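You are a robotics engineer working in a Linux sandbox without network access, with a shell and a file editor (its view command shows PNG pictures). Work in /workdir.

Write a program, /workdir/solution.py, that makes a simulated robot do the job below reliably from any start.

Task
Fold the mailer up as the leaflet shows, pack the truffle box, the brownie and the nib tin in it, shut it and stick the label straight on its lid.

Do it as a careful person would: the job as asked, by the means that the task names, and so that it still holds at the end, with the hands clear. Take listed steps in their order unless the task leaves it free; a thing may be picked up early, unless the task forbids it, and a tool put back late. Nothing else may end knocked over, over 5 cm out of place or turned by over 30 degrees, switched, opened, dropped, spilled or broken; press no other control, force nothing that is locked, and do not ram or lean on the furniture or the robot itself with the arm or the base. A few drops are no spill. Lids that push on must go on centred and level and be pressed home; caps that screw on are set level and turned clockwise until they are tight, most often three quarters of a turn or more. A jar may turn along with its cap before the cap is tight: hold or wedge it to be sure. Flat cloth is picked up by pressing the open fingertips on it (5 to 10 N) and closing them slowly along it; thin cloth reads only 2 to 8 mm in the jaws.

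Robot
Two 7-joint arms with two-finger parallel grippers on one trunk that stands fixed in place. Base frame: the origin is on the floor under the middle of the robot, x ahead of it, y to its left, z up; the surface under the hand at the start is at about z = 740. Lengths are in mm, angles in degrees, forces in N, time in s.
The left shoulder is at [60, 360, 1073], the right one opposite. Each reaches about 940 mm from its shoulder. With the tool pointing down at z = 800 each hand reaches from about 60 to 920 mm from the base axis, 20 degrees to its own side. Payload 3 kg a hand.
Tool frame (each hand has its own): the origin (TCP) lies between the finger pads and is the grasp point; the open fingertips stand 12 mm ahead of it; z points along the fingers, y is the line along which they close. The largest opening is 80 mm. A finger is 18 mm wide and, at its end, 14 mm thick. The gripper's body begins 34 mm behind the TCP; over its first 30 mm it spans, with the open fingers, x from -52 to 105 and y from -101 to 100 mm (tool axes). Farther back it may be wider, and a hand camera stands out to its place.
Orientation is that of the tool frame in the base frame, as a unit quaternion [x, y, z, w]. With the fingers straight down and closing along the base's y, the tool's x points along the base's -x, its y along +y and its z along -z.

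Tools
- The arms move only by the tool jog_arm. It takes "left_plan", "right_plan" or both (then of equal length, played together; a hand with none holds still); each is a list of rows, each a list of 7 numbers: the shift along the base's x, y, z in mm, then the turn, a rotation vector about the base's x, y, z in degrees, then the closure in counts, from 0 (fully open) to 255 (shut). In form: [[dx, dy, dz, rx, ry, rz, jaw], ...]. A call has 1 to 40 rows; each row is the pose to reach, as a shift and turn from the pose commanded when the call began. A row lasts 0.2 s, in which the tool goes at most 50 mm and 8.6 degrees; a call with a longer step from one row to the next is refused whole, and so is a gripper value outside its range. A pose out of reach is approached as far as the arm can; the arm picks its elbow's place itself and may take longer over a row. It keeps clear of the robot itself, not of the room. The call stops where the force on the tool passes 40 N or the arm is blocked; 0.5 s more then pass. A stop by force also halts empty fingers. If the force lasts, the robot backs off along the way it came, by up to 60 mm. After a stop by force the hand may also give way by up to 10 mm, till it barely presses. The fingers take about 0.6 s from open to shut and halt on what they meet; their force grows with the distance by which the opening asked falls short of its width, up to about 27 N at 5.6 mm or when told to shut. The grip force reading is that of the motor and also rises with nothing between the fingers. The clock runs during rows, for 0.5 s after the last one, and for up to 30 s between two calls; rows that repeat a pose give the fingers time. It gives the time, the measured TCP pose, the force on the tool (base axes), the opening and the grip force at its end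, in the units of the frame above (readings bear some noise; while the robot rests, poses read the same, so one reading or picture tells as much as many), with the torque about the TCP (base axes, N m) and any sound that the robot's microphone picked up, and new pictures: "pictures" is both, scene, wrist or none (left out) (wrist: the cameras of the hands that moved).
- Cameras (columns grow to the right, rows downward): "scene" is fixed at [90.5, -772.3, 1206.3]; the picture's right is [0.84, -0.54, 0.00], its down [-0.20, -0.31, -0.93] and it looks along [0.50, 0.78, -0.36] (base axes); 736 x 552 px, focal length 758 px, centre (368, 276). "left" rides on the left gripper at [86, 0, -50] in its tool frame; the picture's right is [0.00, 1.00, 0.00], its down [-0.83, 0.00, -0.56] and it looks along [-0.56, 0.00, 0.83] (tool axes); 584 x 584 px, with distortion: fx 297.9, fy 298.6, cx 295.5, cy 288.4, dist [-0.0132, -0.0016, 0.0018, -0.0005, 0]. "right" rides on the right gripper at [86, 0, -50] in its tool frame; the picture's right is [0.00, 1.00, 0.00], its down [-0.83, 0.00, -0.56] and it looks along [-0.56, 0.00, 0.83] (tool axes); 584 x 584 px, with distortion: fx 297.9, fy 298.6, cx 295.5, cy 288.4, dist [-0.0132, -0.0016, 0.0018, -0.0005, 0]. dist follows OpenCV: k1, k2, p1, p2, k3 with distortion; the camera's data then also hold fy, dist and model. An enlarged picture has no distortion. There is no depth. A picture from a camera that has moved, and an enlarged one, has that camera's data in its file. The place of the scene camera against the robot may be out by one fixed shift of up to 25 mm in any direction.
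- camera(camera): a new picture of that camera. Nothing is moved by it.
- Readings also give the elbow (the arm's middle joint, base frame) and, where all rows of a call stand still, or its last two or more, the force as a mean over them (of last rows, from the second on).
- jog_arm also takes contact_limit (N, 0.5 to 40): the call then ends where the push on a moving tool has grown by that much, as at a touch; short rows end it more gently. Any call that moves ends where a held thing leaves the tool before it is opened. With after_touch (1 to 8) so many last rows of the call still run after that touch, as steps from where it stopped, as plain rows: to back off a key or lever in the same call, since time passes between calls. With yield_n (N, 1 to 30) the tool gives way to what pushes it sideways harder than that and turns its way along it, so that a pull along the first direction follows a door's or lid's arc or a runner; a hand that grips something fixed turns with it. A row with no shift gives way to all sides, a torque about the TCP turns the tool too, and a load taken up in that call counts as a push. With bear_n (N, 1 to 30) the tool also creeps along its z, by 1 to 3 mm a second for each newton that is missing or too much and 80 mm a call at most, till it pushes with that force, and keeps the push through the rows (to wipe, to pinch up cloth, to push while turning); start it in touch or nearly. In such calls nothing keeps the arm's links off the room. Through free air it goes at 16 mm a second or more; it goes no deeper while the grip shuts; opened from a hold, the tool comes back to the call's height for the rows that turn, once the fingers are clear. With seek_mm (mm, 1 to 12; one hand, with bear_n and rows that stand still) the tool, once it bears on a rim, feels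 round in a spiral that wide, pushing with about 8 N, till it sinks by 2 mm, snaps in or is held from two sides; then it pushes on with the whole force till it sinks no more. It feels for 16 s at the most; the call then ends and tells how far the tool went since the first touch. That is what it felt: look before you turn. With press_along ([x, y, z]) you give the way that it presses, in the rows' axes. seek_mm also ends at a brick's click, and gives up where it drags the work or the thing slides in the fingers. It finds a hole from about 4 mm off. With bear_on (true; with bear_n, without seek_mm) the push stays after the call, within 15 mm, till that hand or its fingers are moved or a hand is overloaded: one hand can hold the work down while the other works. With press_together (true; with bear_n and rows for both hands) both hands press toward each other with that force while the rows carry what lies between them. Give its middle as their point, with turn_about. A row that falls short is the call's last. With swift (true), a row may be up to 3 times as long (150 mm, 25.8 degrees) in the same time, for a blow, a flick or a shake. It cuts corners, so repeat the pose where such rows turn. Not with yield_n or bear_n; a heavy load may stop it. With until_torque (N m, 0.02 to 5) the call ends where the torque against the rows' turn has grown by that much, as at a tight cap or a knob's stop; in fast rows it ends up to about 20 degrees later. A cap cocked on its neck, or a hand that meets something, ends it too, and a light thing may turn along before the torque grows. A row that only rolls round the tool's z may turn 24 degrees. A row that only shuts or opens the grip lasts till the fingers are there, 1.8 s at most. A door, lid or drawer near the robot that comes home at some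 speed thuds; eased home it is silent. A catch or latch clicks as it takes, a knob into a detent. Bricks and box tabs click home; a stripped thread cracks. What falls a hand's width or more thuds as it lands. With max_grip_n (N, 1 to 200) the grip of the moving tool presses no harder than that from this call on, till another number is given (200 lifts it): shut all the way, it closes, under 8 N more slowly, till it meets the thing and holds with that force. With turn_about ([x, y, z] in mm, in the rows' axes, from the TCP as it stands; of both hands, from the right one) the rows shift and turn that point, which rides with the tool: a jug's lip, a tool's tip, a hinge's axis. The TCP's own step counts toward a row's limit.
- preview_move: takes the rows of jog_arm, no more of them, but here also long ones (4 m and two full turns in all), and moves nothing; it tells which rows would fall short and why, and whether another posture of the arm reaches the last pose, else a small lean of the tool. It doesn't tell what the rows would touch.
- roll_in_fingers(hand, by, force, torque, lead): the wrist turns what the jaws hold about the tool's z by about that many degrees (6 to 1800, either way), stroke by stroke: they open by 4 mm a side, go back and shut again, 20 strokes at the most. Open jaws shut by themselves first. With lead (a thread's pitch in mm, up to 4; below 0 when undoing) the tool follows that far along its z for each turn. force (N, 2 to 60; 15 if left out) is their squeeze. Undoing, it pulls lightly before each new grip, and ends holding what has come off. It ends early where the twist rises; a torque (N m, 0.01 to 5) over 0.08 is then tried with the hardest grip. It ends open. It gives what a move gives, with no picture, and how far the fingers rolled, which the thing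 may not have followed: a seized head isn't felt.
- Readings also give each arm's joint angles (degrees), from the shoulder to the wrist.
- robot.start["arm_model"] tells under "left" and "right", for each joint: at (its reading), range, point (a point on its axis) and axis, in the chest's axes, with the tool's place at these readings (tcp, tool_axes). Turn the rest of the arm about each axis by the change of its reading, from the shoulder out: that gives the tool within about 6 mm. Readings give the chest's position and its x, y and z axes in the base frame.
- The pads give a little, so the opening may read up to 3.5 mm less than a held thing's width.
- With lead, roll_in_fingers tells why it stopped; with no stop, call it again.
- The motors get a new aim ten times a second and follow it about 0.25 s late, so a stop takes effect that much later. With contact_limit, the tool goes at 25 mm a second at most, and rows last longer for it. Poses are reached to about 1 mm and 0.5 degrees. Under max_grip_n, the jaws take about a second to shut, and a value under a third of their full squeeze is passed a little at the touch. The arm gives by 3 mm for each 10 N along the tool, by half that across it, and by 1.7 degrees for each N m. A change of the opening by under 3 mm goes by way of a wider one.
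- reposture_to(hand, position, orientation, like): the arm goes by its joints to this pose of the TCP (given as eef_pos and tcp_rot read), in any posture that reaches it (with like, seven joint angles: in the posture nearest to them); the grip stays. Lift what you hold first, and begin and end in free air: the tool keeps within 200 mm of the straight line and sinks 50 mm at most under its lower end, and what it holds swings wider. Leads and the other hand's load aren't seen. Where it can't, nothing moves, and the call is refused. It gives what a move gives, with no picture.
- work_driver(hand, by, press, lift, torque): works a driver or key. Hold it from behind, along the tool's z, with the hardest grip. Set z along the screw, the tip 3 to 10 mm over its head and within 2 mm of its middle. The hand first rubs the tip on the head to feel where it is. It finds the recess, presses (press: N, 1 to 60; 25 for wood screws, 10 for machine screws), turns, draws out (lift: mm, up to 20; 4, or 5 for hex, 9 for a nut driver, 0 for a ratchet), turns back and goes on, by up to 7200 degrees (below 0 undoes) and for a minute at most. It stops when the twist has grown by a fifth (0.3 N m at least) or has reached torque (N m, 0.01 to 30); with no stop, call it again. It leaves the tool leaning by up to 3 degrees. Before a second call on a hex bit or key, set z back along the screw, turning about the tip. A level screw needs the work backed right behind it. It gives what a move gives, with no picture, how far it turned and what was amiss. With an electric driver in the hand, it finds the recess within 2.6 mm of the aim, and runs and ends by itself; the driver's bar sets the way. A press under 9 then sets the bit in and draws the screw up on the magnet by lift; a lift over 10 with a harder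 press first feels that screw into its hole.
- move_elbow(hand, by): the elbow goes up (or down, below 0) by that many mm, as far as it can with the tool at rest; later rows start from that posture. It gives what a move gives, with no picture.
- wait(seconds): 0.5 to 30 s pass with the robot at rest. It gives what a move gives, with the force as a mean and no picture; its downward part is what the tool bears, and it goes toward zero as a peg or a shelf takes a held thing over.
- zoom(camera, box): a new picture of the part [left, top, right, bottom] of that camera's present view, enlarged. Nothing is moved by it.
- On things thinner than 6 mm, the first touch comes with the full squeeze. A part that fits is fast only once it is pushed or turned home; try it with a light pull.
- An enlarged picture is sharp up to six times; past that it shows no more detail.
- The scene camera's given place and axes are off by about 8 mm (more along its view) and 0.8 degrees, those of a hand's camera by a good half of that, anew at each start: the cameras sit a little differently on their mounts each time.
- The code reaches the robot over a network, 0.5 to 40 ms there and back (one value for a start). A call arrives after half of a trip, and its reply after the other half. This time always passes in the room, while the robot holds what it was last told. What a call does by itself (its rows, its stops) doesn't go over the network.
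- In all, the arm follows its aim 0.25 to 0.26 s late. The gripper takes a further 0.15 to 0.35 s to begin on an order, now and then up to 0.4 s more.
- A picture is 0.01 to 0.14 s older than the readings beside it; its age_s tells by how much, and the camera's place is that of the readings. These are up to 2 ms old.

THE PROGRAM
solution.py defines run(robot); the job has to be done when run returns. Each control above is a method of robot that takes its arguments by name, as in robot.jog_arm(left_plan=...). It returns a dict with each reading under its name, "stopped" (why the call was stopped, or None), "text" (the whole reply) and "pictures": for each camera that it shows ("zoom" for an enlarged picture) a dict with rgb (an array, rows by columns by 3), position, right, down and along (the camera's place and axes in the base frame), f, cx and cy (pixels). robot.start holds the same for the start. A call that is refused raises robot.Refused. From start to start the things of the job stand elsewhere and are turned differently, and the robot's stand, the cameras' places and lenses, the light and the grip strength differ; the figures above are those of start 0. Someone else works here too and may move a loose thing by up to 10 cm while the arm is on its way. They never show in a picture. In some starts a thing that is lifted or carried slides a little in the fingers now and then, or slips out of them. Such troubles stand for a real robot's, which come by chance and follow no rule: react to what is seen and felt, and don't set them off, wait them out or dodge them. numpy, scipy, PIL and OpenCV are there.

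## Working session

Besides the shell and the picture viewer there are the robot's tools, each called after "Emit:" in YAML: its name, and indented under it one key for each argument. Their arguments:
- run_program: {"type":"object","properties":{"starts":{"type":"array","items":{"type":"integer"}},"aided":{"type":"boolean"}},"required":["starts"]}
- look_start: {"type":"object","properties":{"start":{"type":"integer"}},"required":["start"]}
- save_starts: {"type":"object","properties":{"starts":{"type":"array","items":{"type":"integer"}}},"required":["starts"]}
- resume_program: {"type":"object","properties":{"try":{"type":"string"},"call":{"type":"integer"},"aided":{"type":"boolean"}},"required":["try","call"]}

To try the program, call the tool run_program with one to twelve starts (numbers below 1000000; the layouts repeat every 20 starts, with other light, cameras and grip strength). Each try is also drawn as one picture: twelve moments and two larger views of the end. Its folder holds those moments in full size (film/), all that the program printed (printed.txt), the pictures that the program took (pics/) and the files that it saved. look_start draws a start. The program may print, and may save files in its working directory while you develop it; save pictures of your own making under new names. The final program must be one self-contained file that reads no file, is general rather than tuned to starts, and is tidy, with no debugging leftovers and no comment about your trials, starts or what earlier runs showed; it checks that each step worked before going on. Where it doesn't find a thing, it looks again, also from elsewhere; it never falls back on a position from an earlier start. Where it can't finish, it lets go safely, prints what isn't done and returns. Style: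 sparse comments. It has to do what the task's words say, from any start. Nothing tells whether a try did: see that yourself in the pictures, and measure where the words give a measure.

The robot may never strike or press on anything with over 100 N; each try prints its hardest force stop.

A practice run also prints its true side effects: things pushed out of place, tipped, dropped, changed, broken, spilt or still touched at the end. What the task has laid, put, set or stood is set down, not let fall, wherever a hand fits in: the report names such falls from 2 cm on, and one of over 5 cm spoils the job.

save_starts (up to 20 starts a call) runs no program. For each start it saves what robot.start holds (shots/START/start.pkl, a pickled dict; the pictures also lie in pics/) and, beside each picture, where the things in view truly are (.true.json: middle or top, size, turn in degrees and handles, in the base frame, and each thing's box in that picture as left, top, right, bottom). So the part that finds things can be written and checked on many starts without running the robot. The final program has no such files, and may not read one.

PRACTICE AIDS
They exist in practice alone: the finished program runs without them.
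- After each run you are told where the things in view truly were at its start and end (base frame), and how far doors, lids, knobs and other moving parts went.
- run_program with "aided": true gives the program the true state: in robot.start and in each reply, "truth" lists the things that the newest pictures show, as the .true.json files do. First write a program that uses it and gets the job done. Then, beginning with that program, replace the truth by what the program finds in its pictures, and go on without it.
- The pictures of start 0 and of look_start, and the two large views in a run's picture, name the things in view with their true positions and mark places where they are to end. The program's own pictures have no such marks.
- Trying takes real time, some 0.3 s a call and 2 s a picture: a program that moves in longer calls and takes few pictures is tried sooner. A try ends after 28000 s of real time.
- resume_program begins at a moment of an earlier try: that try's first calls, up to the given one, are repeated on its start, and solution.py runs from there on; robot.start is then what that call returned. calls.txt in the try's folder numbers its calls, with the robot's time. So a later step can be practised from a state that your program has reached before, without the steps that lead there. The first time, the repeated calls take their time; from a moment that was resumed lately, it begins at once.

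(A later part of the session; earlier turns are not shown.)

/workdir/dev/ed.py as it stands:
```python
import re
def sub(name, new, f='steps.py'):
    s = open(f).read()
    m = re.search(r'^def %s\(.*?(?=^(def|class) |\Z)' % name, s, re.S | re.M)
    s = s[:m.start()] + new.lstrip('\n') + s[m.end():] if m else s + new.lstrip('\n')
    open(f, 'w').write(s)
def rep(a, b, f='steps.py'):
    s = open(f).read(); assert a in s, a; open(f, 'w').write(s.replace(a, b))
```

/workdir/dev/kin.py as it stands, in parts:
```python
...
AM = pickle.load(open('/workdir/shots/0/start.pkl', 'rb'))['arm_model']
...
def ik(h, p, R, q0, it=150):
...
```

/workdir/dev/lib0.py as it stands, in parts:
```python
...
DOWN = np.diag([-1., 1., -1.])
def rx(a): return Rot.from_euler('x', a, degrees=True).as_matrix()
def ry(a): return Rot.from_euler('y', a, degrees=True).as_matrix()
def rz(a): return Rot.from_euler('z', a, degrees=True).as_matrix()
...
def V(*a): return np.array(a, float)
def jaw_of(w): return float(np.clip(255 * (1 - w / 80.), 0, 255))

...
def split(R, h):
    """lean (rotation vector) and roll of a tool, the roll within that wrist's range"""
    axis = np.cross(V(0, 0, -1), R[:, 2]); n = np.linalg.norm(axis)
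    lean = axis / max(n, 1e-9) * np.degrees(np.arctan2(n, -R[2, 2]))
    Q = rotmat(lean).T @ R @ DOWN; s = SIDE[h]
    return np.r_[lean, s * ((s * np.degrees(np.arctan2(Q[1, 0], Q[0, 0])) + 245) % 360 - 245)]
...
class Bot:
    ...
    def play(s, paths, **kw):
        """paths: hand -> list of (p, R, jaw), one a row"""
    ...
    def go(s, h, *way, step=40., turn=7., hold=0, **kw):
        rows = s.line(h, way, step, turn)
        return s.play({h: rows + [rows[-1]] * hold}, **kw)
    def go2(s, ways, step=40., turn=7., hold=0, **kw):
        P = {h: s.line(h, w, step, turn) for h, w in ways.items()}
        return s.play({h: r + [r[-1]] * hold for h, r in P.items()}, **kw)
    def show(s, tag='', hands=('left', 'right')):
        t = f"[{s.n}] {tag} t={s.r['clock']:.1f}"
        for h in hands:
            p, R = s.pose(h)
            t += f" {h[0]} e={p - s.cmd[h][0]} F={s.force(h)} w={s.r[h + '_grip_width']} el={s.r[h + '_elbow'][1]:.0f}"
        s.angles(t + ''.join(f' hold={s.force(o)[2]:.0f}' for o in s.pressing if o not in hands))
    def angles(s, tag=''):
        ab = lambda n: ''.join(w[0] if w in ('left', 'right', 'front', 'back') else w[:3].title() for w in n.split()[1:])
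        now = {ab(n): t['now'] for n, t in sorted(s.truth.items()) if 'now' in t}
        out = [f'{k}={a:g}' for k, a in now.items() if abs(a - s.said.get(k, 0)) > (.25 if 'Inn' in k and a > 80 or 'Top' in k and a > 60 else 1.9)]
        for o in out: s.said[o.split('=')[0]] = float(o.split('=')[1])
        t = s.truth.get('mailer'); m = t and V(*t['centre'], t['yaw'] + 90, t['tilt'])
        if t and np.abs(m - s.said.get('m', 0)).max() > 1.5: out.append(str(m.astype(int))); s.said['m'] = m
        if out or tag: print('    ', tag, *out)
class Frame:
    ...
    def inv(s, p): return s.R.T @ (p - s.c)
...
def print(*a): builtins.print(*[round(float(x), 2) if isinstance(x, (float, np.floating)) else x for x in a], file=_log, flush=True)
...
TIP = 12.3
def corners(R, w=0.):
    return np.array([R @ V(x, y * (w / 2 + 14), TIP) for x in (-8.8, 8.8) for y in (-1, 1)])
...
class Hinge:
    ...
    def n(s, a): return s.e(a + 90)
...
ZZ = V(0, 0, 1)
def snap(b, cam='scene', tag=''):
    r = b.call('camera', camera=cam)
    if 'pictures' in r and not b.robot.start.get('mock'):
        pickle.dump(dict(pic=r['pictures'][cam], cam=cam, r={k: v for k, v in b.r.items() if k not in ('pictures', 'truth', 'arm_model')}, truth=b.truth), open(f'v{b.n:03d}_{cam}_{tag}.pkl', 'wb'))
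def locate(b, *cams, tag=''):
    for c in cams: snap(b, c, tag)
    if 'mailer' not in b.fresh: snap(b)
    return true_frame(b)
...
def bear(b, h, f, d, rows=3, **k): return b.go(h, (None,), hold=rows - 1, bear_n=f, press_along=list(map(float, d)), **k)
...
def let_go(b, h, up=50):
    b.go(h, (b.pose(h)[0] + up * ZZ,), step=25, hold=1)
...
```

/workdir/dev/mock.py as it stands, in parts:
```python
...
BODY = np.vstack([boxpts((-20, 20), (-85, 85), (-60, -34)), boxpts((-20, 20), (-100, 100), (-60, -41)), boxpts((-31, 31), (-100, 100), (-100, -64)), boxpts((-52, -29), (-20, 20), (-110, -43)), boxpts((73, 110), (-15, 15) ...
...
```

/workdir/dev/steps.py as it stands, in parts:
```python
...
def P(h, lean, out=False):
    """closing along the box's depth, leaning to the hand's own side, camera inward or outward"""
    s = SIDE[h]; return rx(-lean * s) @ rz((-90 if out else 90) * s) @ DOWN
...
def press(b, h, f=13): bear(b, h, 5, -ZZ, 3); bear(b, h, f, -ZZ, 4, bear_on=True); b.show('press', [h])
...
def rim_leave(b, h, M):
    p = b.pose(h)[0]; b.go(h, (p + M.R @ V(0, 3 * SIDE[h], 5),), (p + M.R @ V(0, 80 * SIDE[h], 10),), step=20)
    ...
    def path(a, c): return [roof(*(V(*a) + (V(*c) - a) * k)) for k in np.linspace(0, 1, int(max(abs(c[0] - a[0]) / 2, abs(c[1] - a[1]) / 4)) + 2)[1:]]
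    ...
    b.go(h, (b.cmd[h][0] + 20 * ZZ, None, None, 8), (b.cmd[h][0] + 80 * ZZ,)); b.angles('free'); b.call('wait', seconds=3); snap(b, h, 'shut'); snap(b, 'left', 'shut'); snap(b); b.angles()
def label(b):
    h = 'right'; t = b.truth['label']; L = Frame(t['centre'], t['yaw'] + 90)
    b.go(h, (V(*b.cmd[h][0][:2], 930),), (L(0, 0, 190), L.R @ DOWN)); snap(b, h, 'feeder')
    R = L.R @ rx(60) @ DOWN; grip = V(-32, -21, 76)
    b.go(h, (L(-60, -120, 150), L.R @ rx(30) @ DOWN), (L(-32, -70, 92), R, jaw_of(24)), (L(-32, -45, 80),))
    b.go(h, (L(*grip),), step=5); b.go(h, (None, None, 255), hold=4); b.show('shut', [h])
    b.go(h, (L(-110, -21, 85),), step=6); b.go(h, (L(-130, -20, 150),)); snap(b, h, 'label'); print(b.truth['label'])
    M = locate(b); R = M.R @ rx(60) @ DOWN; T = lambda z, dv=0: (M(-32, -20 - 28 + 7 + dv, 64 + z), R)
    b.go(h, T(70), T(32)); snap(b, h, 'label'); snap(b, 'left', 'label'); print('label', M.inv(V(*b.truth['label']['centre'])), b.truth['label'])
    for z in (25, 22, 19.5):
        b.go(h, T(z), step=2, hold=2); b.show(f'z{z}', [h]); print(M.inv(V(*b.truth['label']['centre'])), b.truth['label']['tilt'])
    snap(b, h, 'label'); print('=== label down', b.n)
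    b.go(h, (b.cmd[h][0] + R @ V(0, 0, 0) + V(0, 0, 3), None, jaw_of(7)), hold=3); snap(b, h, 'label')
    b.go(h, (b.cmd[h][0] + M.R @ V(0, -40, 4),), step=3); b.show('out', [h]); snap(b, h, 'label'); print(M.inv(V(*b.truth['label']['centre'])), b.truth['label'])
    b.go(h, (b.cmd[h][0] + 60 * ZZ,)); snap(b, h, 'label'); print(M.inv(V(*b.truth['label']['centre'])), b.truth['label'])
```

View /tmp/m.png

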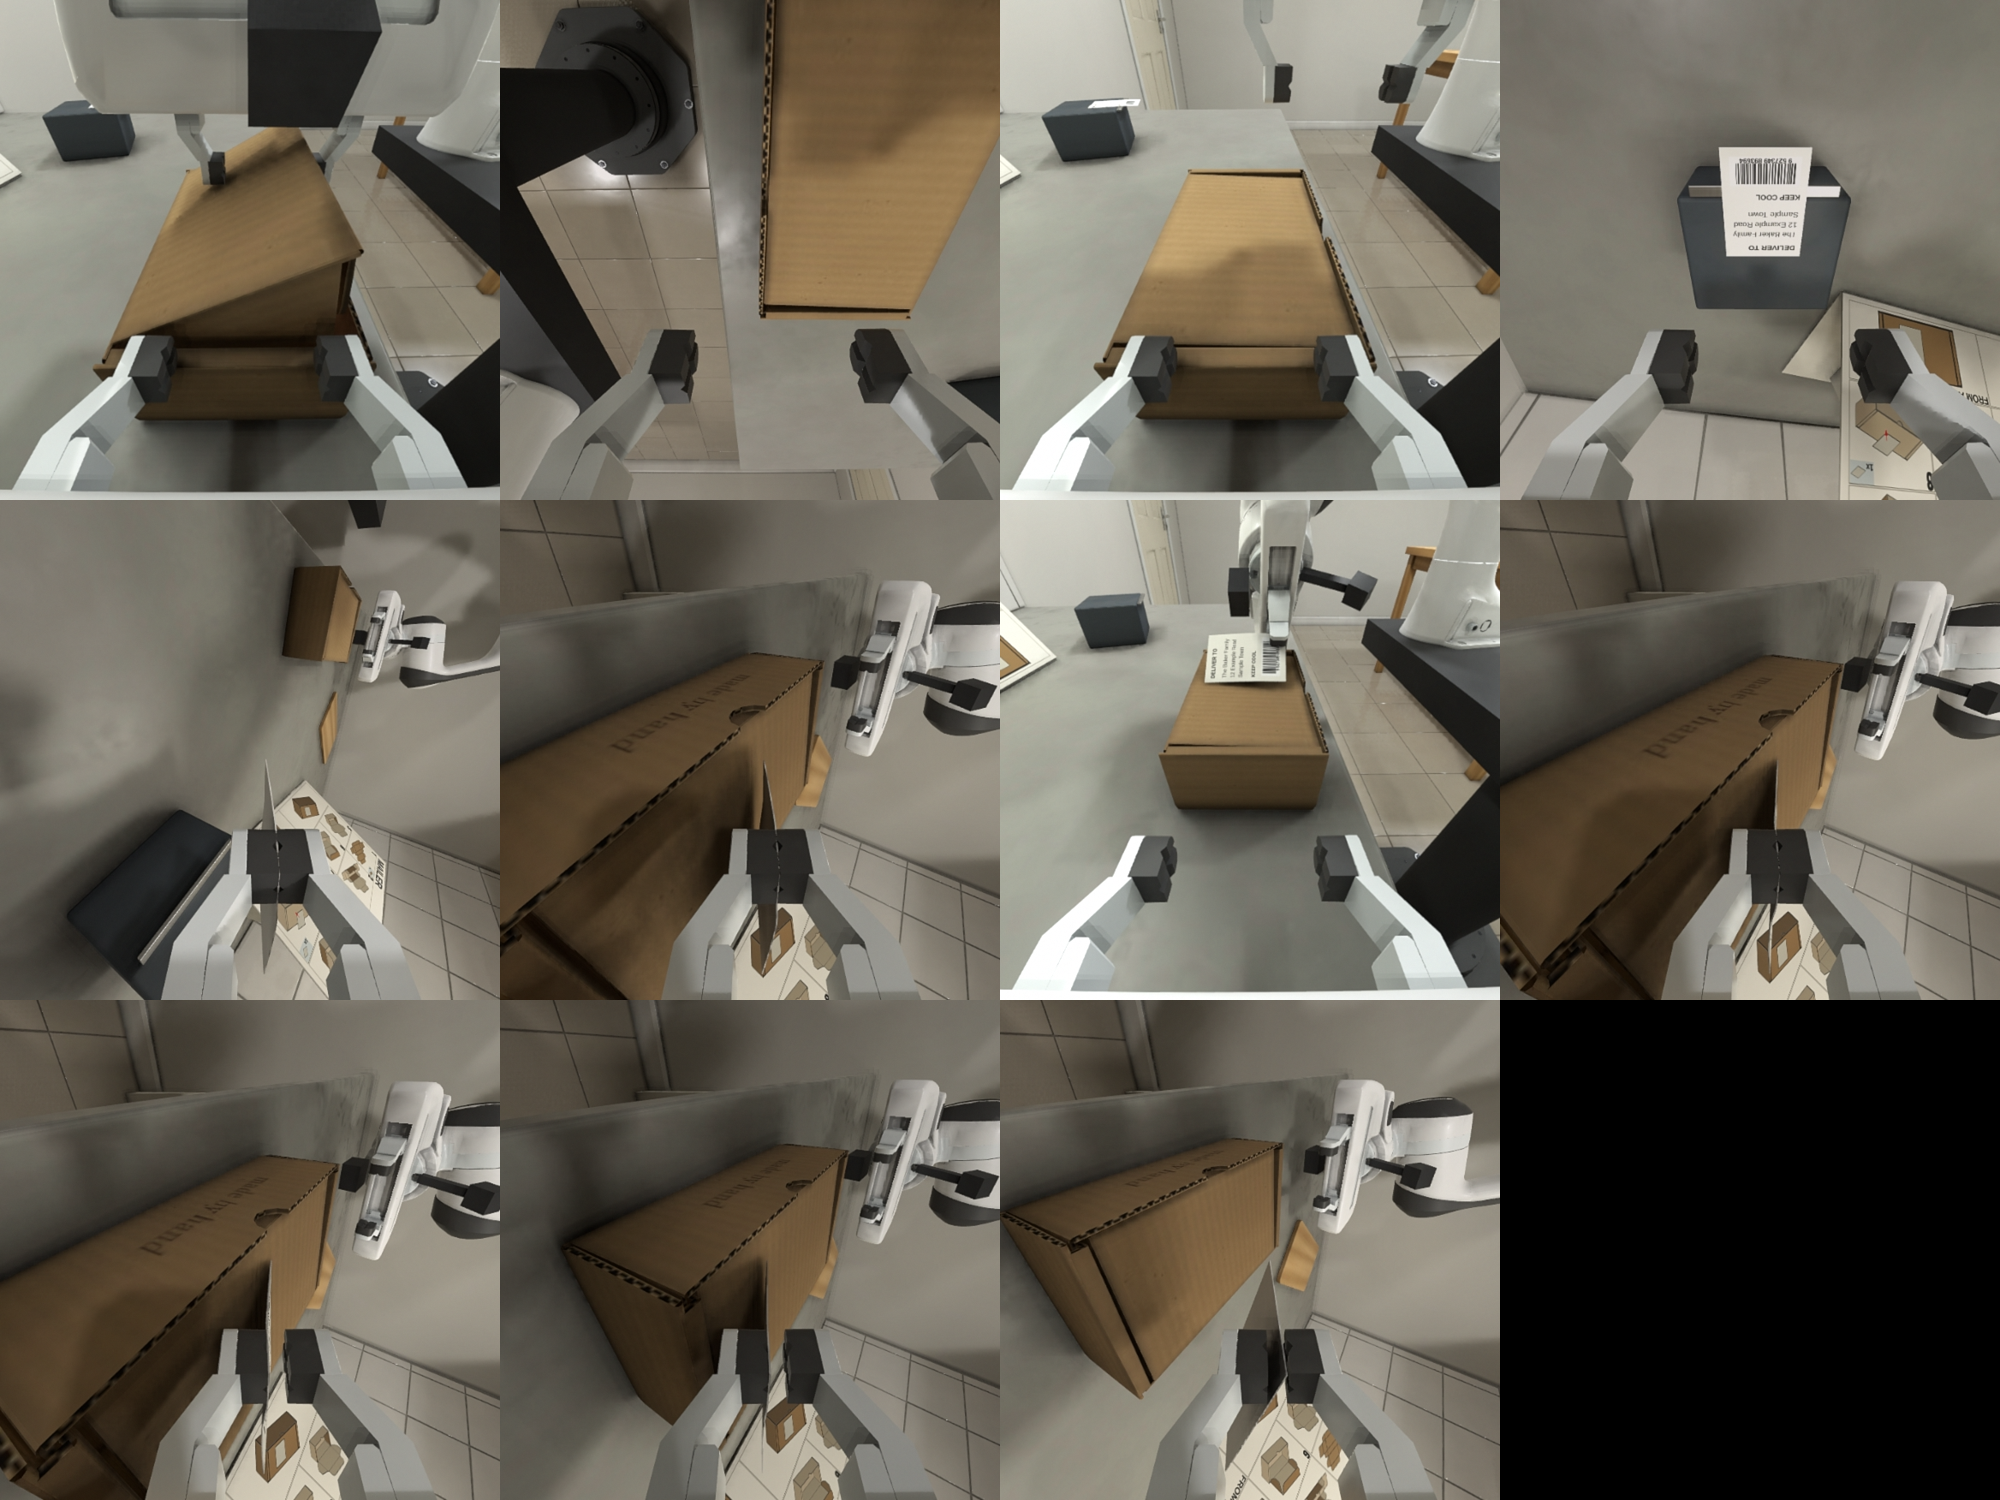

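View /workdir/runs/043_start59/film.png

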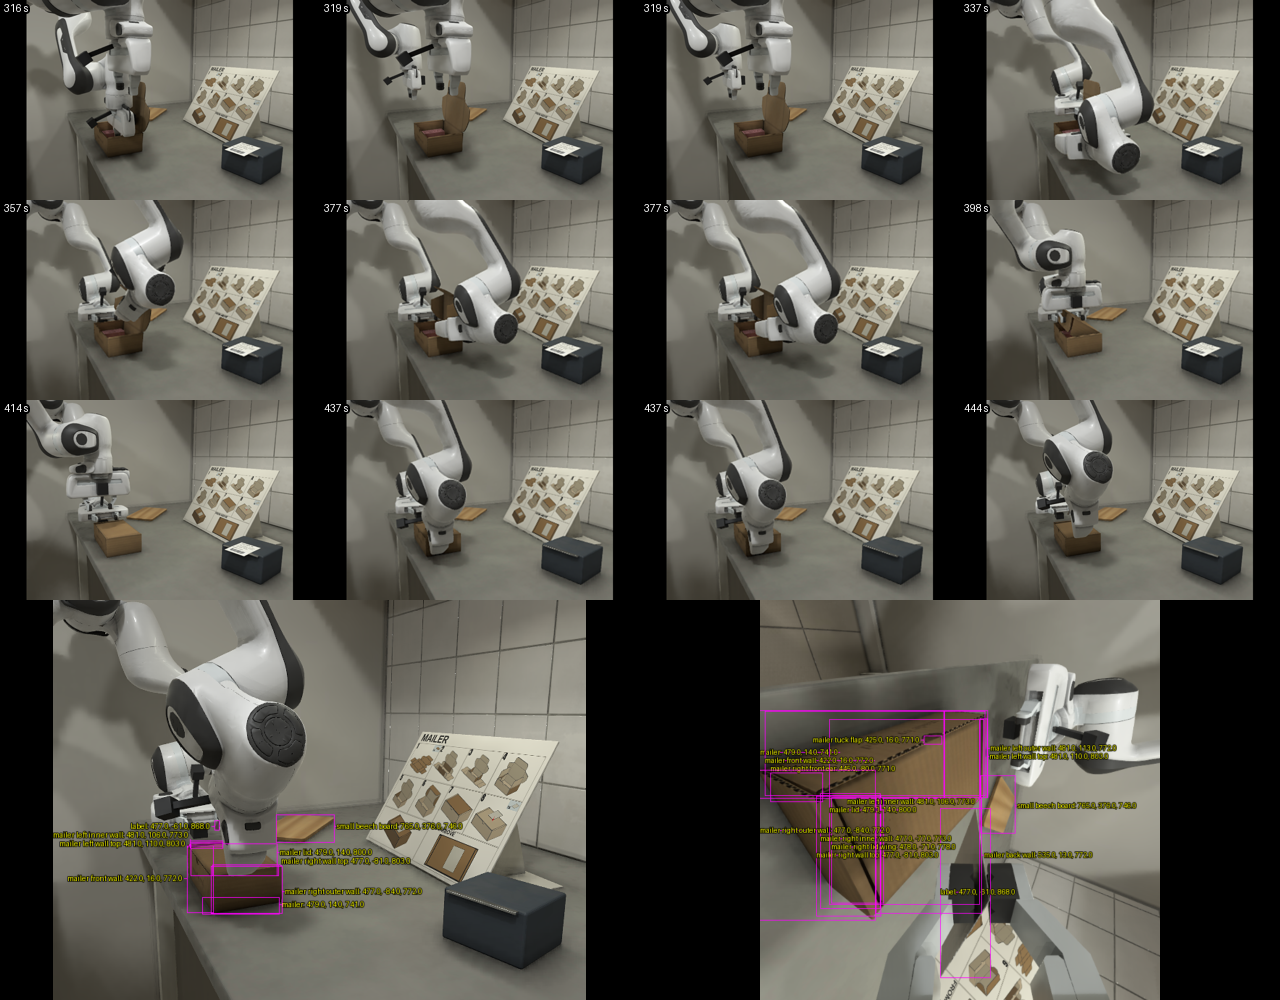

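```bash
cd /workdir/dev
sed -n '247,252p' ../runs/043_start59/calls.txt; head -3 ../runs/043_start59/calls.txt
python3 - <<'E'
from ed import *
sub('label', '''def label(b):
    h, o = 'right', 'left'; t = b.truth['label']; L = Frame(t['centre'], t['yaw'] + 90); lam = 58
    b.go(h, (V(*b.cmd[h][0][:2], 930),), (L(0, 0, 190), L.R @ DOWN)); snap(b, h, 'feeder')
    R = L.R @ rx(lam) @ DOWN; grip = V(-32, -26, 76)
    b.go(h, (L(-60, -120, 150), L.R @ rx(30) @ DOWN), (L(-32, -70, 92), R, jaw_of(24)), (L(-32, -48, 82),))
    b.go(h, (L(*grip),), step=5, hold=1); b.show('around', [h]); b.go(h, (None, None, 255), hold=4); b.show('shut', [h])
    b.go(h, (L(-40, -24, 90),), (L(-110, -21, 100),), step=6); b.go(h, (L(-130, -20, 150),)); snap(b, h, 'label'); print(b.truth['label'])
    M = locate(b); Q = ry(b.opt.get('pitch', 10)) @ rx(lam - 90); R = M.R @ Q @ rx(90) @ DOWN
    T = lambda z: (M(*(V(40, 8, 63.5 + z) + Q @ V(-72, -54, 0))), R)
    def say(tag):
        snap(b, o, 'label'); t = b.truth['label']; b.show(f"{tag} {M.inv(V(*t['centre']))} yaw {t['yaw'] + 90 - M.yaw} tilt {t.get('tilt')} {t.get('foot_top_z')}")
    S = M.R @ P(o, 38); c = corners(S); c = c[c[:, 2] < c[:, 2].min() + .5].mean(0); F = lambda z, v=-4: (M(24, v, 63 + z) - c, S, 255)
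    b.go2({h: [T(70), T(14)], o: [(M(24, 150, 150), S, 255), F(40, 60)]}); say('over')
    b.go2({h: [T(0)], o: [F(14)]}, step=5, hold=1); say('touch')
    b.go(o, F(3), step=3, hold=1); say('finger')
    b.go2({h: [(None, None, jaw_of(16)), (None, None, jaw_of(28)), (T(-2)[0], None, jaw_of(38))], o: [F(0), F(-2)]}, step=1.5, hold=2); say('open')
    bear(b, o, 8, -ZZ, 5, bear_on=True); say('pressed')
    b.go(h, (b.cmd[h][0] + M.R @ V(0, -35, 3),), step=4); say('out')
    b.go(h, (b.cmd[h][0] + M.R @ V(-20, -90, 80),), (M(-30, -240, 200), M.R @ DOWN)); say('away'); print('=== label down', b.n)
    let_go(b, o, 50); say('free'); S = M.R @ DOWN
    b.go(o, (M(20, 0, 130), S)); snap(b, o, 'label')
    D = lambda u, v, z: (M(u, v, 62 + u / 25 + z + TIP), S)
    for us in ((32, 16), (0, -16, -32)):
        b.play({o: [(*D(u, v, z), 255) for u in us for v in (-6, -34) for z in (10, 10, -2.5, -2.5, -2.5, 10)]}); b.show('dab', [o])
    b.go(o, (M(20, -20, 170), S, 0)); say('end')
''')
E
cat > e12.py <<'E'
def run(robot):
    b = Bot(robot)
    try:
        if robot.start.get('mock'): b.truth['mailer'].update(centre=[480, 10, 741], yaw=-90)
        snap(b); b.angles()
        rim_leave(b, 'left', locate(b)); label(b)
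    except Fail as e: print('FAIL', e); snap(b, 'left', 'fail'); snap(b, 'right', 'fail')
E
cat lib0.py steps.py e12.py > ../solution.py; python3 mock.py 59 2>&1 | tail -30
```

```text
247 414.1 s camera
248 414.1 s camera
249 414.1 s camera
250 415.7 s jog_arm
251 420.2 s jog_arm
252 420.2 s camera
1 2.0 s jog_arm
2 3.3 s jog_arm
3 3.3 s camera
--- start 59
13 {'hands': 1}
15 {'hands': 0}
17 {'hands': 1}
19 {'hands': 1}
21 {'hands': 0}
32 calls 52 s ['=== label down 24']
```

```bash
cd /workdir/dev; cat > /tmp/g.py <<'E'
import sys; sys.path.insert(0,'/workdir/dev')
import os; os.chdir('/tmp/mock')
exec(open('/workdir/dev/lib0.py').read()); exec(open('/workdir/dev/steps.py').read())
from mock import BODY
from builtins import print
from scipy.spatial import cKDTree
for pitch in (0,10):
  Q=ry(pitch)@rx(-32); R=Q@rx(90)@DOWN; p=V(40,8,63.5)+Q@V(-72,-54,0); A=BODY@R.T+p
  inb=lambda W:(W[(abs(W[:,0])<62)&(abs(W[:,1])<104),2].min()-63.5)
  print('pitch',pitch,p,'box gap',inb(A),'table',A[:,2].min())
  for name,S in [(f'P{l} az{a}',rz(a)@P('left',l)) for l in (30,38,45) for a in (0,-20,-40,20)]+[(f'D{l} az{a}',rz(a)@rx(-l)@DOWN) for l in (15,25) for a in (0,-30,-60,-90)]+[(f'O{l} az{a}',rz(a)@P('left',l,True)) for l in (0,10,20) for a in (0,-30)]:
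    c=corners(S); c=c[c[:,2]<c[:,2].min()+.5].mean(0); q=V(24,-4,62)-c; B=BODY@S.T+q
    print('  ',name,round(cKDTree(A).query(B)[0].min()),round(inb(B)), (q-207*S[:,2])-(p-207*R[:,2]))
E
python3 /tmp/g.py
```

```text
pitch 0 [-32. -38.  92.] box gap -9.432506660041682 table 29.03752048651188
   P30 az0 10 25 [ 56. 311.  55.]
   P30 az-20 2 25 [ 91. 305.  55.]
   P30 az-40 1 25 [122. 287.  55.]
   P30 az20 13 25 [ 21. 305.  55.]
   P38 az0 10 15 [ 56. 337.  38.]
   P38 az-20 1 15 [100. 330.  38.]
   P38 az-40 2 15 [138. 307.  38.]
   P38 az20 22 15 [ 12. 330.  38.]
   P45 az0 11 7 [ 56. 358.  21.]
   P45 az-20 8 7 [107. 349.  21.]
   P45 az-40 2 7 [152. 323.  21.]
   P45 az20 21 7 [  5. 349.  21.]
   D15 az0 4 25 [ 56. 253.  76.]
   D15 az-30 1 25 [ 78. 247.  76.]
   D15 az-60 1 32 [ 93. 231.  76.]
   D15 az-90 0 37 [ 99. 209.  76.]
   D25 az0 4 10 [ 56. 289.  65.]
   D25 az-30 1 10 [ 96. 279.  65.]
   D25 az-60 1 26 [125. 249.  65.]
   D25 az-90 2 34 [136. 209.  65.]
   O0 az0 2 45 [ 56. 209.  79.]
   O0 az-30 1 45 [ 56. 209.  79.]
   O10 az0 3 38 [ 56. 239.  78.]
   O10 az-30 2 38 [ 71. 235.  78.]
   O20 az0 10 20 [ 56. 276.  69.]
   O20 az-30 12 23 [ 89. 267.  69.]
pitch 10 [-26. -38. 104.] box gap -0.2595004504679608 table 38.59078822577287
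   P30 az0 2 25 [ 31. 311.  44.]
   P30 az-20 2 25 [ 66. 305.  44.]
   P30 az-40 1 25 [ 96. 287.  44.]
   P30 az20 7 25 [ -4. 305.  44.]
   P38 az0 1 15 [ 31. 337.  28.]
   P38 az-20 2 15 [ 75. 330.  28.]
   P38 az-40 1 15 [113. 307.  28.]
   P38 az20 2 15 [-13. 330.  28.]
   P45 az0 2 7 [ 31. 358.  11.]
   P45 az-20 2 7 [ 82. 349.  11.]
   P45 az-40 1 7 [127. 323.  11.]
   P45 az20 1 7 [-20. 349.  11.]
   D15 az0 0 25 [ 31. 253.  65.]
   D15 az-30 0 25 [ 53. 247.  65.]
   D15 az-60 2 32 [ 68. 231.  65.]
   D15 az-90 2 37 [ 74. 209.  65.]
   D25 az0 1 10 [ 31. 289.  54.]
   D25 az-30 0 10 [ 71. 279.  54.]
   D25 az-60 1 26 [100. 249.  54.]
   D25 az-90 2 34 [111. 209.  54.]
   O0 az0 1 45 [ 31. 209.  69.]
   O0 az-30 2 45 [ 31. 209.  69.]
   O10 az0 1 38 [ 31. 239.  67.]
   O10 az-30 2 38 [ 46. 235.  67.]
   O20 az0 4 20 [ 31. 276.  59.]
   O20 az-30 6 23 [ 64. 267.  59.]
```

```bash
cd /workdir/dev; cat kin.py | head -60; cat > /tmp/g.py <<'E'
import sys; sys.path.insert(0,'/workdir/dev')
import os; os.chdir('/tmp/mock')
exec(open('/workdir/dev/lib0.py').read()); exec(open('/workdir/dev/steps.py').read())
from mock import BODY
import kin, json, glob
from builtins import print
from scipy.spatial import cKDTree
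for az in (20,30,45):
 for lam in (58,):
  R=rz(-az)@rx(lam)@DOWN; Q=rz(-az)@rx(lam-90)@rz(az); p=V(40,8,63.5)+Q@V(-73,-52,0); A=BODY@R.T+p
  inb=lambda W:(W[(abs(W[:,0])<62)&(abs(W[:,1])<104),2].min()-63.5)
  print('az',az,p,'box gap',inb(A),'table',A[:,2].min())
  for c in ((400,0),(480,10),(560,0),(620,0)):
    q,e,m,_=kin.ik('right',p+V(*c,740),R,kin.AM['right']['at'],200); print('   ik',c,round(e,1),np.round(q))
  for name,S in [(f'P{l} az{a}',rz(a)@P('left',l)) for l in (38,45) for a in (0,-20,20)]+[(f'O{l} az{a}',rz(a)@P('left',l,True)) for l in (20,25) for a in (0,-30)]:
    c=corners(S); c=c[c[:,2]<c[:,2].min()+.5].mean(0); q=V(24,-4,62)-c; B=BODY@S.T+q
    print('  ',name,round(cKDTree(A).query(B)[0].min()),round(inb(B)))
for k in range(20):
    T={}
    for f in glob.glob(f'/workdir/shots/{k}/pics/*.true.json'):
        for t in json.load(open(f))['things']: T[t['name']]=t
    g=lambda n:(T[n]['centre'][:2],T[n]['yaw']) if n in T else None
    print(k,g('mailer'),g('label'),g('small beech board'), [n for n in T if not n.startswith('mailer') and n not in ('label','small beech board','brownie','nib tin','truffle box')])
E
python3 /tmp/g.py
```

```text
import numpy as np, pickle
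from scipy.spatial.transform import Rotation as Rot
from scipy.optimize import least_squares
np.set_printoptions(precision=0, suppress=True, linewidth=200)
DOWN = np.diag([-1., 1., -1.])
def rx(a): return Rot.from_euler('x', a, degrees=True).as_matrix()
def ry(a): return Rot.from_euler('y', a, degrees=True).as_matrix()
def rz(a): return Rot.from_euler('z', a, degrees=True).as_matrix()
def V(*a): return np.array(a, float)
AM = pickle.load(open('/workdir/shots/0/start.pkl', 'rb'))['arm_model']
def rod(a, t):
    K = np.array([[0, -a[2], a[1]], [a[2], 0, -a[0]], [-a[1], a[0], 0]])
    return np.eye(3) + np.sin(t) * K + (1 - np.cos(t)) * K @ K
def fk(h, q):
    m = AM[h]; R = np.eye(3); t = V(0, 0, 1073); P = []; A = []
    for k in range(7):
        a = V(*m['axis'][k]); a /= np.linalg.norm(a); p = V(*m['point'][k])
        P.append(R @ p + t); A.append(R @ a)
        Q = rod(a, np.radians(q[k] - m['at'][k])); t = t + R @ (p - Q @ p); R = R @ Q
    return R @ V(*m['tcp']) + t, R @ np.array(m['tool_axes']).T, np.array(P), np.array(A)
def ik(h, p, R, q0, it=150):
    lo, hi = np.array(AM[h]['range']).T; q = np.array(q0, float)
    for i in range(it):
        t, Q, P, A = fk(h, q)
        e = np.r_[(p - t) / 300, Rot.from_matrix(R @ Q.T).as_rotvec()]
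        J = np.vstack([np.cross(A, t - P).T / 300, A.T])
        Ji = J.T @ np.linalg.inv(J @ J.T + 1e-4 * np.eye(6))
        g = 1 / np.maximum(q - lo, 1) ** 2 - 1 / np.maximum(hi - q, 1) ** 2
        g = 20 * g - 0.0015 * V(0, 0, q[2], 0, 0, 0, 0)
        d = Ji @ e + (np.eye(7) - Ji @ J) @ np.clip(g, -.1, .1)
        d *= min(1, .2 / np.abs(d).max())
        q = np.clip(q + np.degrees(d), lo + 1, hi - 1)
    return q, np.linalg.norm(e[:3]) * 300 + np.degrees(np.linalg.norm(e[3:])), min((q - lo).min(), (hi - q).min()), P
def best(h, p, R):
    out = []
    for q7 in (-150, -45, 60):
        q0 = list(AM[h]['at']); q0[6] = q7
        out.append(ik(h, p, R, q0))
    return min(out, key=lambda o: (o[1] > 2, -o[2]))
if __name__ == '__main__':
    T = [('H2', 'left', (-20, 0, 15), DOWN), ('H2r', 'right', (-20, 0, 15), DOWN),
         ('wing under', 'right', (228, -100, 15), rx(25) @ rz(90) @ DOWN), ('wing top', 'right', (228, -100, 15), rx(42) @ rz(-90) @ DOWN),
         ('tuck', 'right', (290, 0, 12), DOWN),
         ('H3 top', 'left', (0, 160, 18), rx(-45) @ rz(90) @ DOWN), ('H3 under', 'left', (0, 160, 18), rx(-25) @ rz(-90) @ DOWN),
         ('front', 'right', (-126, 50, 12), DOWN), ('lid end', 'right', (-100, -100, 60), rx(25) @ rz(90) @ DOWN),
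         ('ear', 'left', (60, 135, 30), rx(-60) @ rz(90) @ DOWN), ('ear', 'left', (-60, 135, 30), rx(-60) @ rz(90) @ DOWN), ('ear in', 'left', (0, 70, 30), rx(-60) @ rz(90) @ DOWN),
         ('side', 'left', (0, 270, 12), DOWN), ('side r', 'right', (0, -270, 12), DOWN), ('pinchf', 'right', (-56, -70, 50), rx(20) @ rz(90) @ DOWN),
         ('wingside', 'left', (40, 90, 125), rx(-80) @ rz(90) @ DOWN)]
    for n, h, p, R in T:
        for x in (390, 530):
            q, e, m, P = best(h, V(x, -30, 740) + p, R)
            print(f'{n:11s}{h:6s}{x} q={q} err={e:.0f} margin={m:.0f} elbow={P[3]} wrist={P[5]}')
az 20 [-29. -33. 103.] box gap -14.942106056933362 table 39.54660735035269
   ik (400, 0) 0.0 [ 39.  10.   1. 153. 143.  44. -78.]
   ik (480, 10) 0.0 [ 34.  17.   1. 141. 133.  42. -72.]
   ik (560, 0) 0.0 [ 28.  24.   1. 130. 122.  41. -64.]
   ik (620, 0) 0.0 [ 25.  29.   1. 121. 114.  40. -58.]
   P38 az0 15 15
   P38 az-20 5 15
   P38 az20 20 15
   P45 az0 14 7
   P45 az-20 5 7
   P45 az20 18 7
   O20 az0 10 20
   O20 az-30 15 23
   O25 az0 16 11
   O25 az-30 24 15
az 30 [-27. -33. 107.] box gap -10.86075571625814 table 43.6279576910279
   ik (400, 0) 0.0 [ 43.   9.  -1. 154. 158.  42. -82.]
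   ik (480, 10) 0.0 [ 38.  16.  -1. 142. 148.  38. -76.]
   ik (560, 0) 0.0 [ 31.  23.   0. 131. 136.  36. -69.]
   ik (620, 0) 0.0 [ 28.  28.   0. 121. 128.  35. -62.]
   P38 az0 11 15
   P38 az-20 2 15
   P38 az20 18 15
   P45 az0 11 7
   P45 az-20 3 7
   P45 az20 16 7
   O20 az0 11 20
   O20 az-30 18 23
   O25 az0 19 11
   O25 az-30 28 15
az 45 [-24. -35. 110.] box gap -7.228145036781612 table 47.26056837050443
   ik (400, 0) 38.8 [ 52.   8.  -6. 154. 163.  40. -89.]
   ik (480, 10) 14.6 [ 52.  16. -11. 142. 163.  36. -82.]
   ik (560, 0) 0.0 [ 41.  22.  -7. 131. 160.  32. -76.]
   ik (620, 0) 0.0 [ 38.  28.  -8. 121. 152.  29. -69.]
   P38 az0 8 15
   P38 az-20 2 15
   P38 az20 13 15
   P45 az0 7 7
   P45 az-20 4 7
   P45 az20 13 7
   O20 az0 8 20
   O20 az-30 19 23
   O25 az0 15 11
   O25 az-30 29 15
0 ([365.0, -91.0], -89.0) ([544.0, -389.0], -118.0) ([687.0, 290.0], 70.0) ['label feeder']
1 ([353.0, 95.0], -98.0) ([501.0, -352.0], -70.0) ([623.0, 421.0], 36.0) []
2 ([388.0, -58.0], -68.0) ([568.0, -399.0], -88.0) ([659.0, 267.0], 179.0) []
3 ([468.0, -3.0], -111.0) ([606.0, -348.0], -108.0) ([627.0, 294.0], -142.0) ['label feeder']
4 ([585.0, -106.0], 34.0) ([617.0, -384.0], -89.0) ([561.0, 305.0], -132.0) ['label feeder']
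5 ([419.0, -48.0], -77.0) ([540.0, -391.0], -95.0) ([515.0, 264.0], -106.0) []
6 ([570.0, -112.0], 46.0) ([599.0, -327.0], -104.0) None ['label feeder']
7 ([568.0, -59.0], -129.0) ([602.0, -460.0], -61.0) ([613.0, 274.0], 12.0) []
8 ([466.0, 16.0], -112.0) ([598.0, -343.0], -80.0) ([716.0, 375.0], -16.0) []
9 ([471.0, 13.0], -110.0) ([517.0, -383.0], -75.0) ([515.0, 308.0], 104.0) []
10 ([388.0, 14.0], -59.0) ([519.0, -303.0], -58.0) ([504.0, 420.0], -126.0) []
11 ([609.0, -48.0], -117.0) ([765.0, -347.0], -101.0) ([774.0, 339.0], -144.0) []
12 ([420.0, -2.0], -55.0) ([553.0, -292.0], -118.0) ([520.0, 371.0], -11.0) ['label feeder']
13 ([512.0, 5.0], 143.0) ([525.0, -390.0], -75.0) ([594.0, 330.0], 169.0) []
14 ([408.0, 3.0], -82.0) ([515.0, -374.0], -67.0) None ['label feeder']
15 ([459.0, 24.0], -83.0) ([556.0, -289.0], -116.0) ([584.0, 333.0], 60.0) ['label feeder']
16 ([444.0, -5.0], -103.0) ([597.0, -338.0], -87.0) ([538.0, 273.0], -93.0) ['label feeder']
17 ([441.0, 19.0], -70.0) ([562.0, -322.0], -119.0) None ['label feeder']
18 ([458.0, 42.0], -80.0) ([666.0, -279.0], -103.0) None []
19 ([503.0, 12.0], -96.0) ([711.0, -360.0], -76.0) None []
```

```bash
cd /workdir/dev; python3 - <<'E'
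from ed import *
rep("lam = 58\n", "lam = 54; az = 12\n")
rep("R = L.R @ rx(lam) @ DOWN; grip = V(-32, -26, 76)", "R = L.R @ rz(-az) @ rx(lam) @ DOWN; grip = V(-33, -27, 76)")
rep("(L(-32, -70, 92), R, jaw_of(24)), (L(-32, -48, 82),))", "(L(-42, -70, 95), R, jaw_of(26)), (L(-37, -48, 83),))")
rep("Q = ry(b.opt.get('pitch', 10)) @ rx(lam - 90); R = M.R @ Q @ rx(90) @ DOWN", "Q = rz(-az) @ rx(lam - 90) @ rz(az); R = M.R @ rz(-az) @ rx(lam) @ DOWN")
rep("Q @ V(-72, -54, 0))), R)", "Q @ V(-73, -55, 0))), R)")
rep("S = M.R @ P(o, 38); c = corners(S)", "S = M.R @ rz(-30) @ P(o, 24, True); c = corners(S)")
E
cat lib0.py steps.py e12.py > ../solution.py; python3 mock.py 59 2>&1 | tail -30
```

```text
--- start 59
13 {'hands': 9}
15 {'hands': 11}
32 calls 54 s ['=== label down 24']
```

Emit:
resume_program:
  try: "043_start59"
  call: 249
  aided: true

```text
start 59: the program ran to its end; ended at 468 s after 32 calls; force stops 2, the hardest at 40 N; side effects: none; picture: runs/044_start59/film.png
truly, at the start (base frame, mm): mailer middle [503.0, 12.0, 741.0], turned -96.0 degrees; truffle box middle [825.0, 436.0, 770.0], turned -135.0 degrees; mailer inside top [507.0, 11.0, 743.0], turned -96.0 degrees; brownie middle [765.0, 376.0, 761.0], turned -132.0 degrees; nib tin middle [707.0, 318.0, 763.0], turned -45.0 degrees; label middle [711.0, -360.0, 815.0], turned -76.0 degrees; mailer left inner wall middle [525.0, 207.0, 741.0], turned to 0.0 degrees (shut 90.0, open 0.0); small beech board middle [765.0, 376.0, 746.0], turned -45.0 degrees; mailer left wall top middle [521.0, 174.0, 741.0], turned to 0.0 degrees (shut 90.0, open 0.0); mailer left outer wall middle [517.0, 140.0, 741.0], turned to -0.0 degrees (shut 90.0, open 0.0); mailer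 right back ear middle [575.0, -117.0, 741.0], turned to 0.0 degrees (shut 90.0, open 0.0); mailer right outer wall middle [489.0, -117.0, 741.0], turned to -0.0 degrees (shut 90.0, open 0.0); mailer right wall top middle [485.0, -150.0, 741.0], turned to 0.0 degrees (shut 90.0, open 0.0); mailer left back ear middle [601.0, 121.0, 741.0], turned to 0.0 degrees (shut 90.0, open 0.0); mailer right inner wall middle [481.0, -183.0, 741.0], turned to 0.0 degrees (shut 90.0, open 0.0); mailer right lid wing middle [663.0, -116.0, 741.0], turned to 0.0 degrees (shut 90.0, open 0.0)
truly, at the end (base frame, mm): mailer middle [473.0, 32.0, 741.0], turned -94.0 degrees; label middle [472.0, 15.0, 802.0], turned -97.0 degrees; mailer lid middle [476.0, 32.0, 800.0], turned to 93.5 degrees (shut 90.0, open 0.0); mailer right wall top middle [467.0, -63.0, 803.0], turned to 87.7 degrees (shut 90.0, open 0.0); mailer back wall middle [530.0, 29.0, 772.0], turned to 88.9 degrees (shut 90.0, open 0.0); mailer right lid wing middle [471.0, -53.0, 778.0], turned to 94.0 degrees (shut 90.0, open 0.0); mailer right inner wall middle [467.0, -59.0, 773.0], turned to 91.6 degrees (shut 90.0, open 0.0); mailer tuck flap middle [421.0, 36.0, 771.0], turned to 85.8 degrees (shut 90.0, open 0.0); mailer right outer wall middle [467.0, -66.0, 772.0], turned to 89.5 degrees (shut 90.0, open 0.0); mailer front wall middle [416.0, 36.0, 772.0], turned to 88.7 degrees (shut 90.0, open 0.0); mailer left wall top middle [480.0, 127.0, 803.0], turned to 88.7 degrees (shut 90.0, open 0.0); mailer right front ear middle [435.0, -60.0, 771.0], turned to 89.5 degrees (shut 90.0, open 0.0); mailer left lid wing middle [482.0, 118.0, 778.0], turned to 93.1 degrees (shut 90.0, open 0.0); mailer left inner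 wall middle [479.0, 124.0, 773.0], turned to 90.6 degrees (shut 90.0, open 0.0); mailer left outer wall middle [480.0, 131.0, 772.0], turned to 89.5 degrees (shut 90.0, open 0.0); mailer left front ear middle [447.0, 129.0, 771.0], turned to 89.5 degrees (shut 90.0, open 0.0)
truly, parts that move: mailer left inner wall turns from 90 (shut) to 0 (open) degrees: 0 at the start, 0 to 90.7 on the way, 90.6 at the end; mailer left wall top turns from 90 (shut) to 0 (open) degrees: 0 at the start, 0 to 89 on the way, 88.7 at the end; mailer left outer wall turns from 90 (shut) to 0 (open) degrees: -0 at the start, -0 to 89.5 on the way, 89.5 at the end; mailer right back ear turns from 90 (shut) to 0 (open) degrees: 0 at the start, 0 to 0 on the way, 0 at the end; mailer right outer wall turns from 90 (shut) to 0 (open) degrees: -0 at the start, -0 to 90.4 on the way, 89.5 at the end; mailer right wall top turns from 90 (shut) to 0 (open) degrees: 0 at the start, 0 to 88.6 on the way, 87.7 at the end; mailer left back ear turns from 90 (shut) to 0 (open) degrees: 0 at the start, 0 to 90.3 on the way, 89.5 at the end; mailer right inner wall turns from 90 (shut) to 0 (open) degrees: 0 at the start, 0 to 91.6 on the way, 91.6 at the end
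```

```bash
cd /workdir; ./L | cut -c1-330; cat > dev/pm.py <<'E'
import pickle,glob,sys,numpy as np,cv2
run,W,S=sys.argv[1],int(sys.argv[2]),int(sys.argv[3])
fs=[f for f in sorted(glob.glob(f'/workdir/runs/{run}/v*.pkl')) if any(k in f.split('/')[-1] for k in sys.argv[4:])]
H=(len(fs)+W-1)//W; o=np.zeros((H*S,W*S,3),np.uint8)
for i,f in enumerate(fs):
    im=cv2.resize(np.asarray(pickle.load(open(f,'rb'))['pic']['rgb'],np.uint8)[...,::-1],(S,S),interpolation=cv2.INTER_AREA); cv2.putText(im,f.split('/')[-1][:-4],(3,14),0,.45,(0,255,255),1)
    o[i//W*S:i//W*S+S,i%W*S:i%W*S+S]=im
cv2.imwrite('/tmp/m.png',o)
E
python3 dev/pm.py 044_start59 4 400 label
```

```text
/workdir/runs/044_start59
      bWal=91.2 fWal=88.7 lbEar=90.3 lInnWal=90.4 lWalTop=88.9 Lid=91.1 rInnWal=91.4 rLidWin=94.1 rWalTop=87.9 TucFla=88.4 [478   7 741  -1   0]
     [6] around t=424.8 r e=[ 0.7 -0.4 -0.2] F=[ 0.2  0.2 -0.1] w=26.0 el=-382 rOutWal=89.5 [471  31 741  -5   0]
  !![7] short right [ 685.7 -394.3  816. ] [ 1.1  0.  12.1] [ 1.2 -0.9  0.2] [-8.7  1.5 25.9] [0.6, 48.1, -21.4, 92.1, 67.0, 84.2, -54.9]
     [7] shut t=426.7 r e=[ 1.1  0.  12.1] F=[-8.7  1.5 25.9] w=0.5 el=-385
{'name': 'label', 'centre': [614.0, -382.0, 863.0], 'size': [56.0, 80.0, 0.0], 'yaw': -73.0, 'tilt': 41, 'foot_top_z': [839.0, 887.0]}
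     [12] over [  2.  -11.9  95. ] yaw 3.0 tilt 41 [811.0, 859.0] t=439.6 l e=[-1.3  0.6 -2.8] F=[-0.7  0.   0.1] w=0.1 el=319 r e=[1.  0.7 1.7] F=[0.  0.6 0.2] w=0.0 el=-257 lLidWin=93.1 lOutWal=89.5
     [14] touch [ 1.9 -9.9 84. ] yaw 1.0 tilt 30 [803.0, 844.0] t=443.2 l e=[ 0.4  0.8 -1.4] F=[ 0.  -0.6 -0.2] w=0.1 el=297 r e=[0.5 0.8 0.5] F=[-0.8 -0.1  0.1] w=0.0 el=-252
     [16] finger [  0. -12.  83.] yaw 1.0 tilt 47 [802.0, 844.0] t=444.7 l e=[-0.1  0.3 -0.4] F=[-0.6  0.8  1.5] w=0.1 el=298 r e=[0.7 0.6 0.3] F=[ 1.7 -0.3 -1.1] w=0.0 el=-252
     [18] open [  1.6 -17.9  77. ] yaw -3.0 tilt 21 [802.0, 832.0] t=446.4 l e=[ 0.7 -0.4  2. ] F=[-0.9  0.4 10.2] w=0.1 el=298 r e=[ 0.4 -0.4  0.5] F=[ 0.2  0.3 -0.3] w=38.1 el=-245
     [20] pressed [  1.6 -17.9  77. ] yaw -3.0 tilt 20 [802.0, 832.0] t=448.0 l e=[0.  0.  3.4] F=[-0.6 -0.7  8. ] w=0.1 el=298 r e=[ 0.4 -0.3  0.4] F=[-0.2  0.1 -0.9] w=38.1 el=-245
     [22] out [ -2.4 -18.3  62. ] yaw -3.0 tilt 1 [801.0, 804.0] t=450.3 l e=[0.  0.  3.4] F=[-0.9  0.   7.4] w=0.1 el=298 r e=[0.7 0.3 0.1] F=[-0.7 -0.4  0.6] w=38.1 el=-264
     [24] away [ -2.4 -18.3  62. ] yaw -3.0 tilt 2 [800.0, 804.0] t=453.6 l e=[ 0.1 -0.1  3.3] F=[-1.4  0.2  9.9] w=0.1 el=298 r e=[ 0.1 -1.  -0.2] F=[ 0.   0.7 -0.3] w=38.1 el=-342
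=== label down 24
     [26] free [ -2.4 -18.3  62. ] yaw -3.0 tilt 2 [800.0, 804.0] t=454.9 l e=[0. 0. 0.] F=[-0.7 -0.3 -1.3] w=0.1 el=304 r e=[ 0.1 -0.3 -0.3] F=[ 0.3 -0.6  0.3] w=38.1 el=-342
  !![29] stopped in row 11 (left hand): the force on the tool passed its limit at 40 N (the readings are
     [29] dab t=462.2 l e=[0. 0. 0.] F=[ 0.3 -0.8  1.5] w=3.6 el=215 lfEar=89.5 rfEar=89.5
  !![30] stopped in row 17 (left hand): the force on the tool passed its limit at 40 N (the readings are
     [30] dab t=466.0 l e=[0. 0. 0.] F=[-1.   0.3  0.8] w=0.0 el=231 bWal=88.9 Lid=93.5 TucFla=85.8 [473  32 741  -4   0]
     [32] end [  2.4 -15.9  62. ] yaw -2.0 tilt 2 [800.0, 804.0] t=467.6 l e=[-0.1 -0.9 -0.3] F=[-0.2 -1.   0.6] w=79.9 el=255 r e=[ 0.1  0.3 -0.3] F=[-0.5  1.   0.5] w=38.1 el=-342
```

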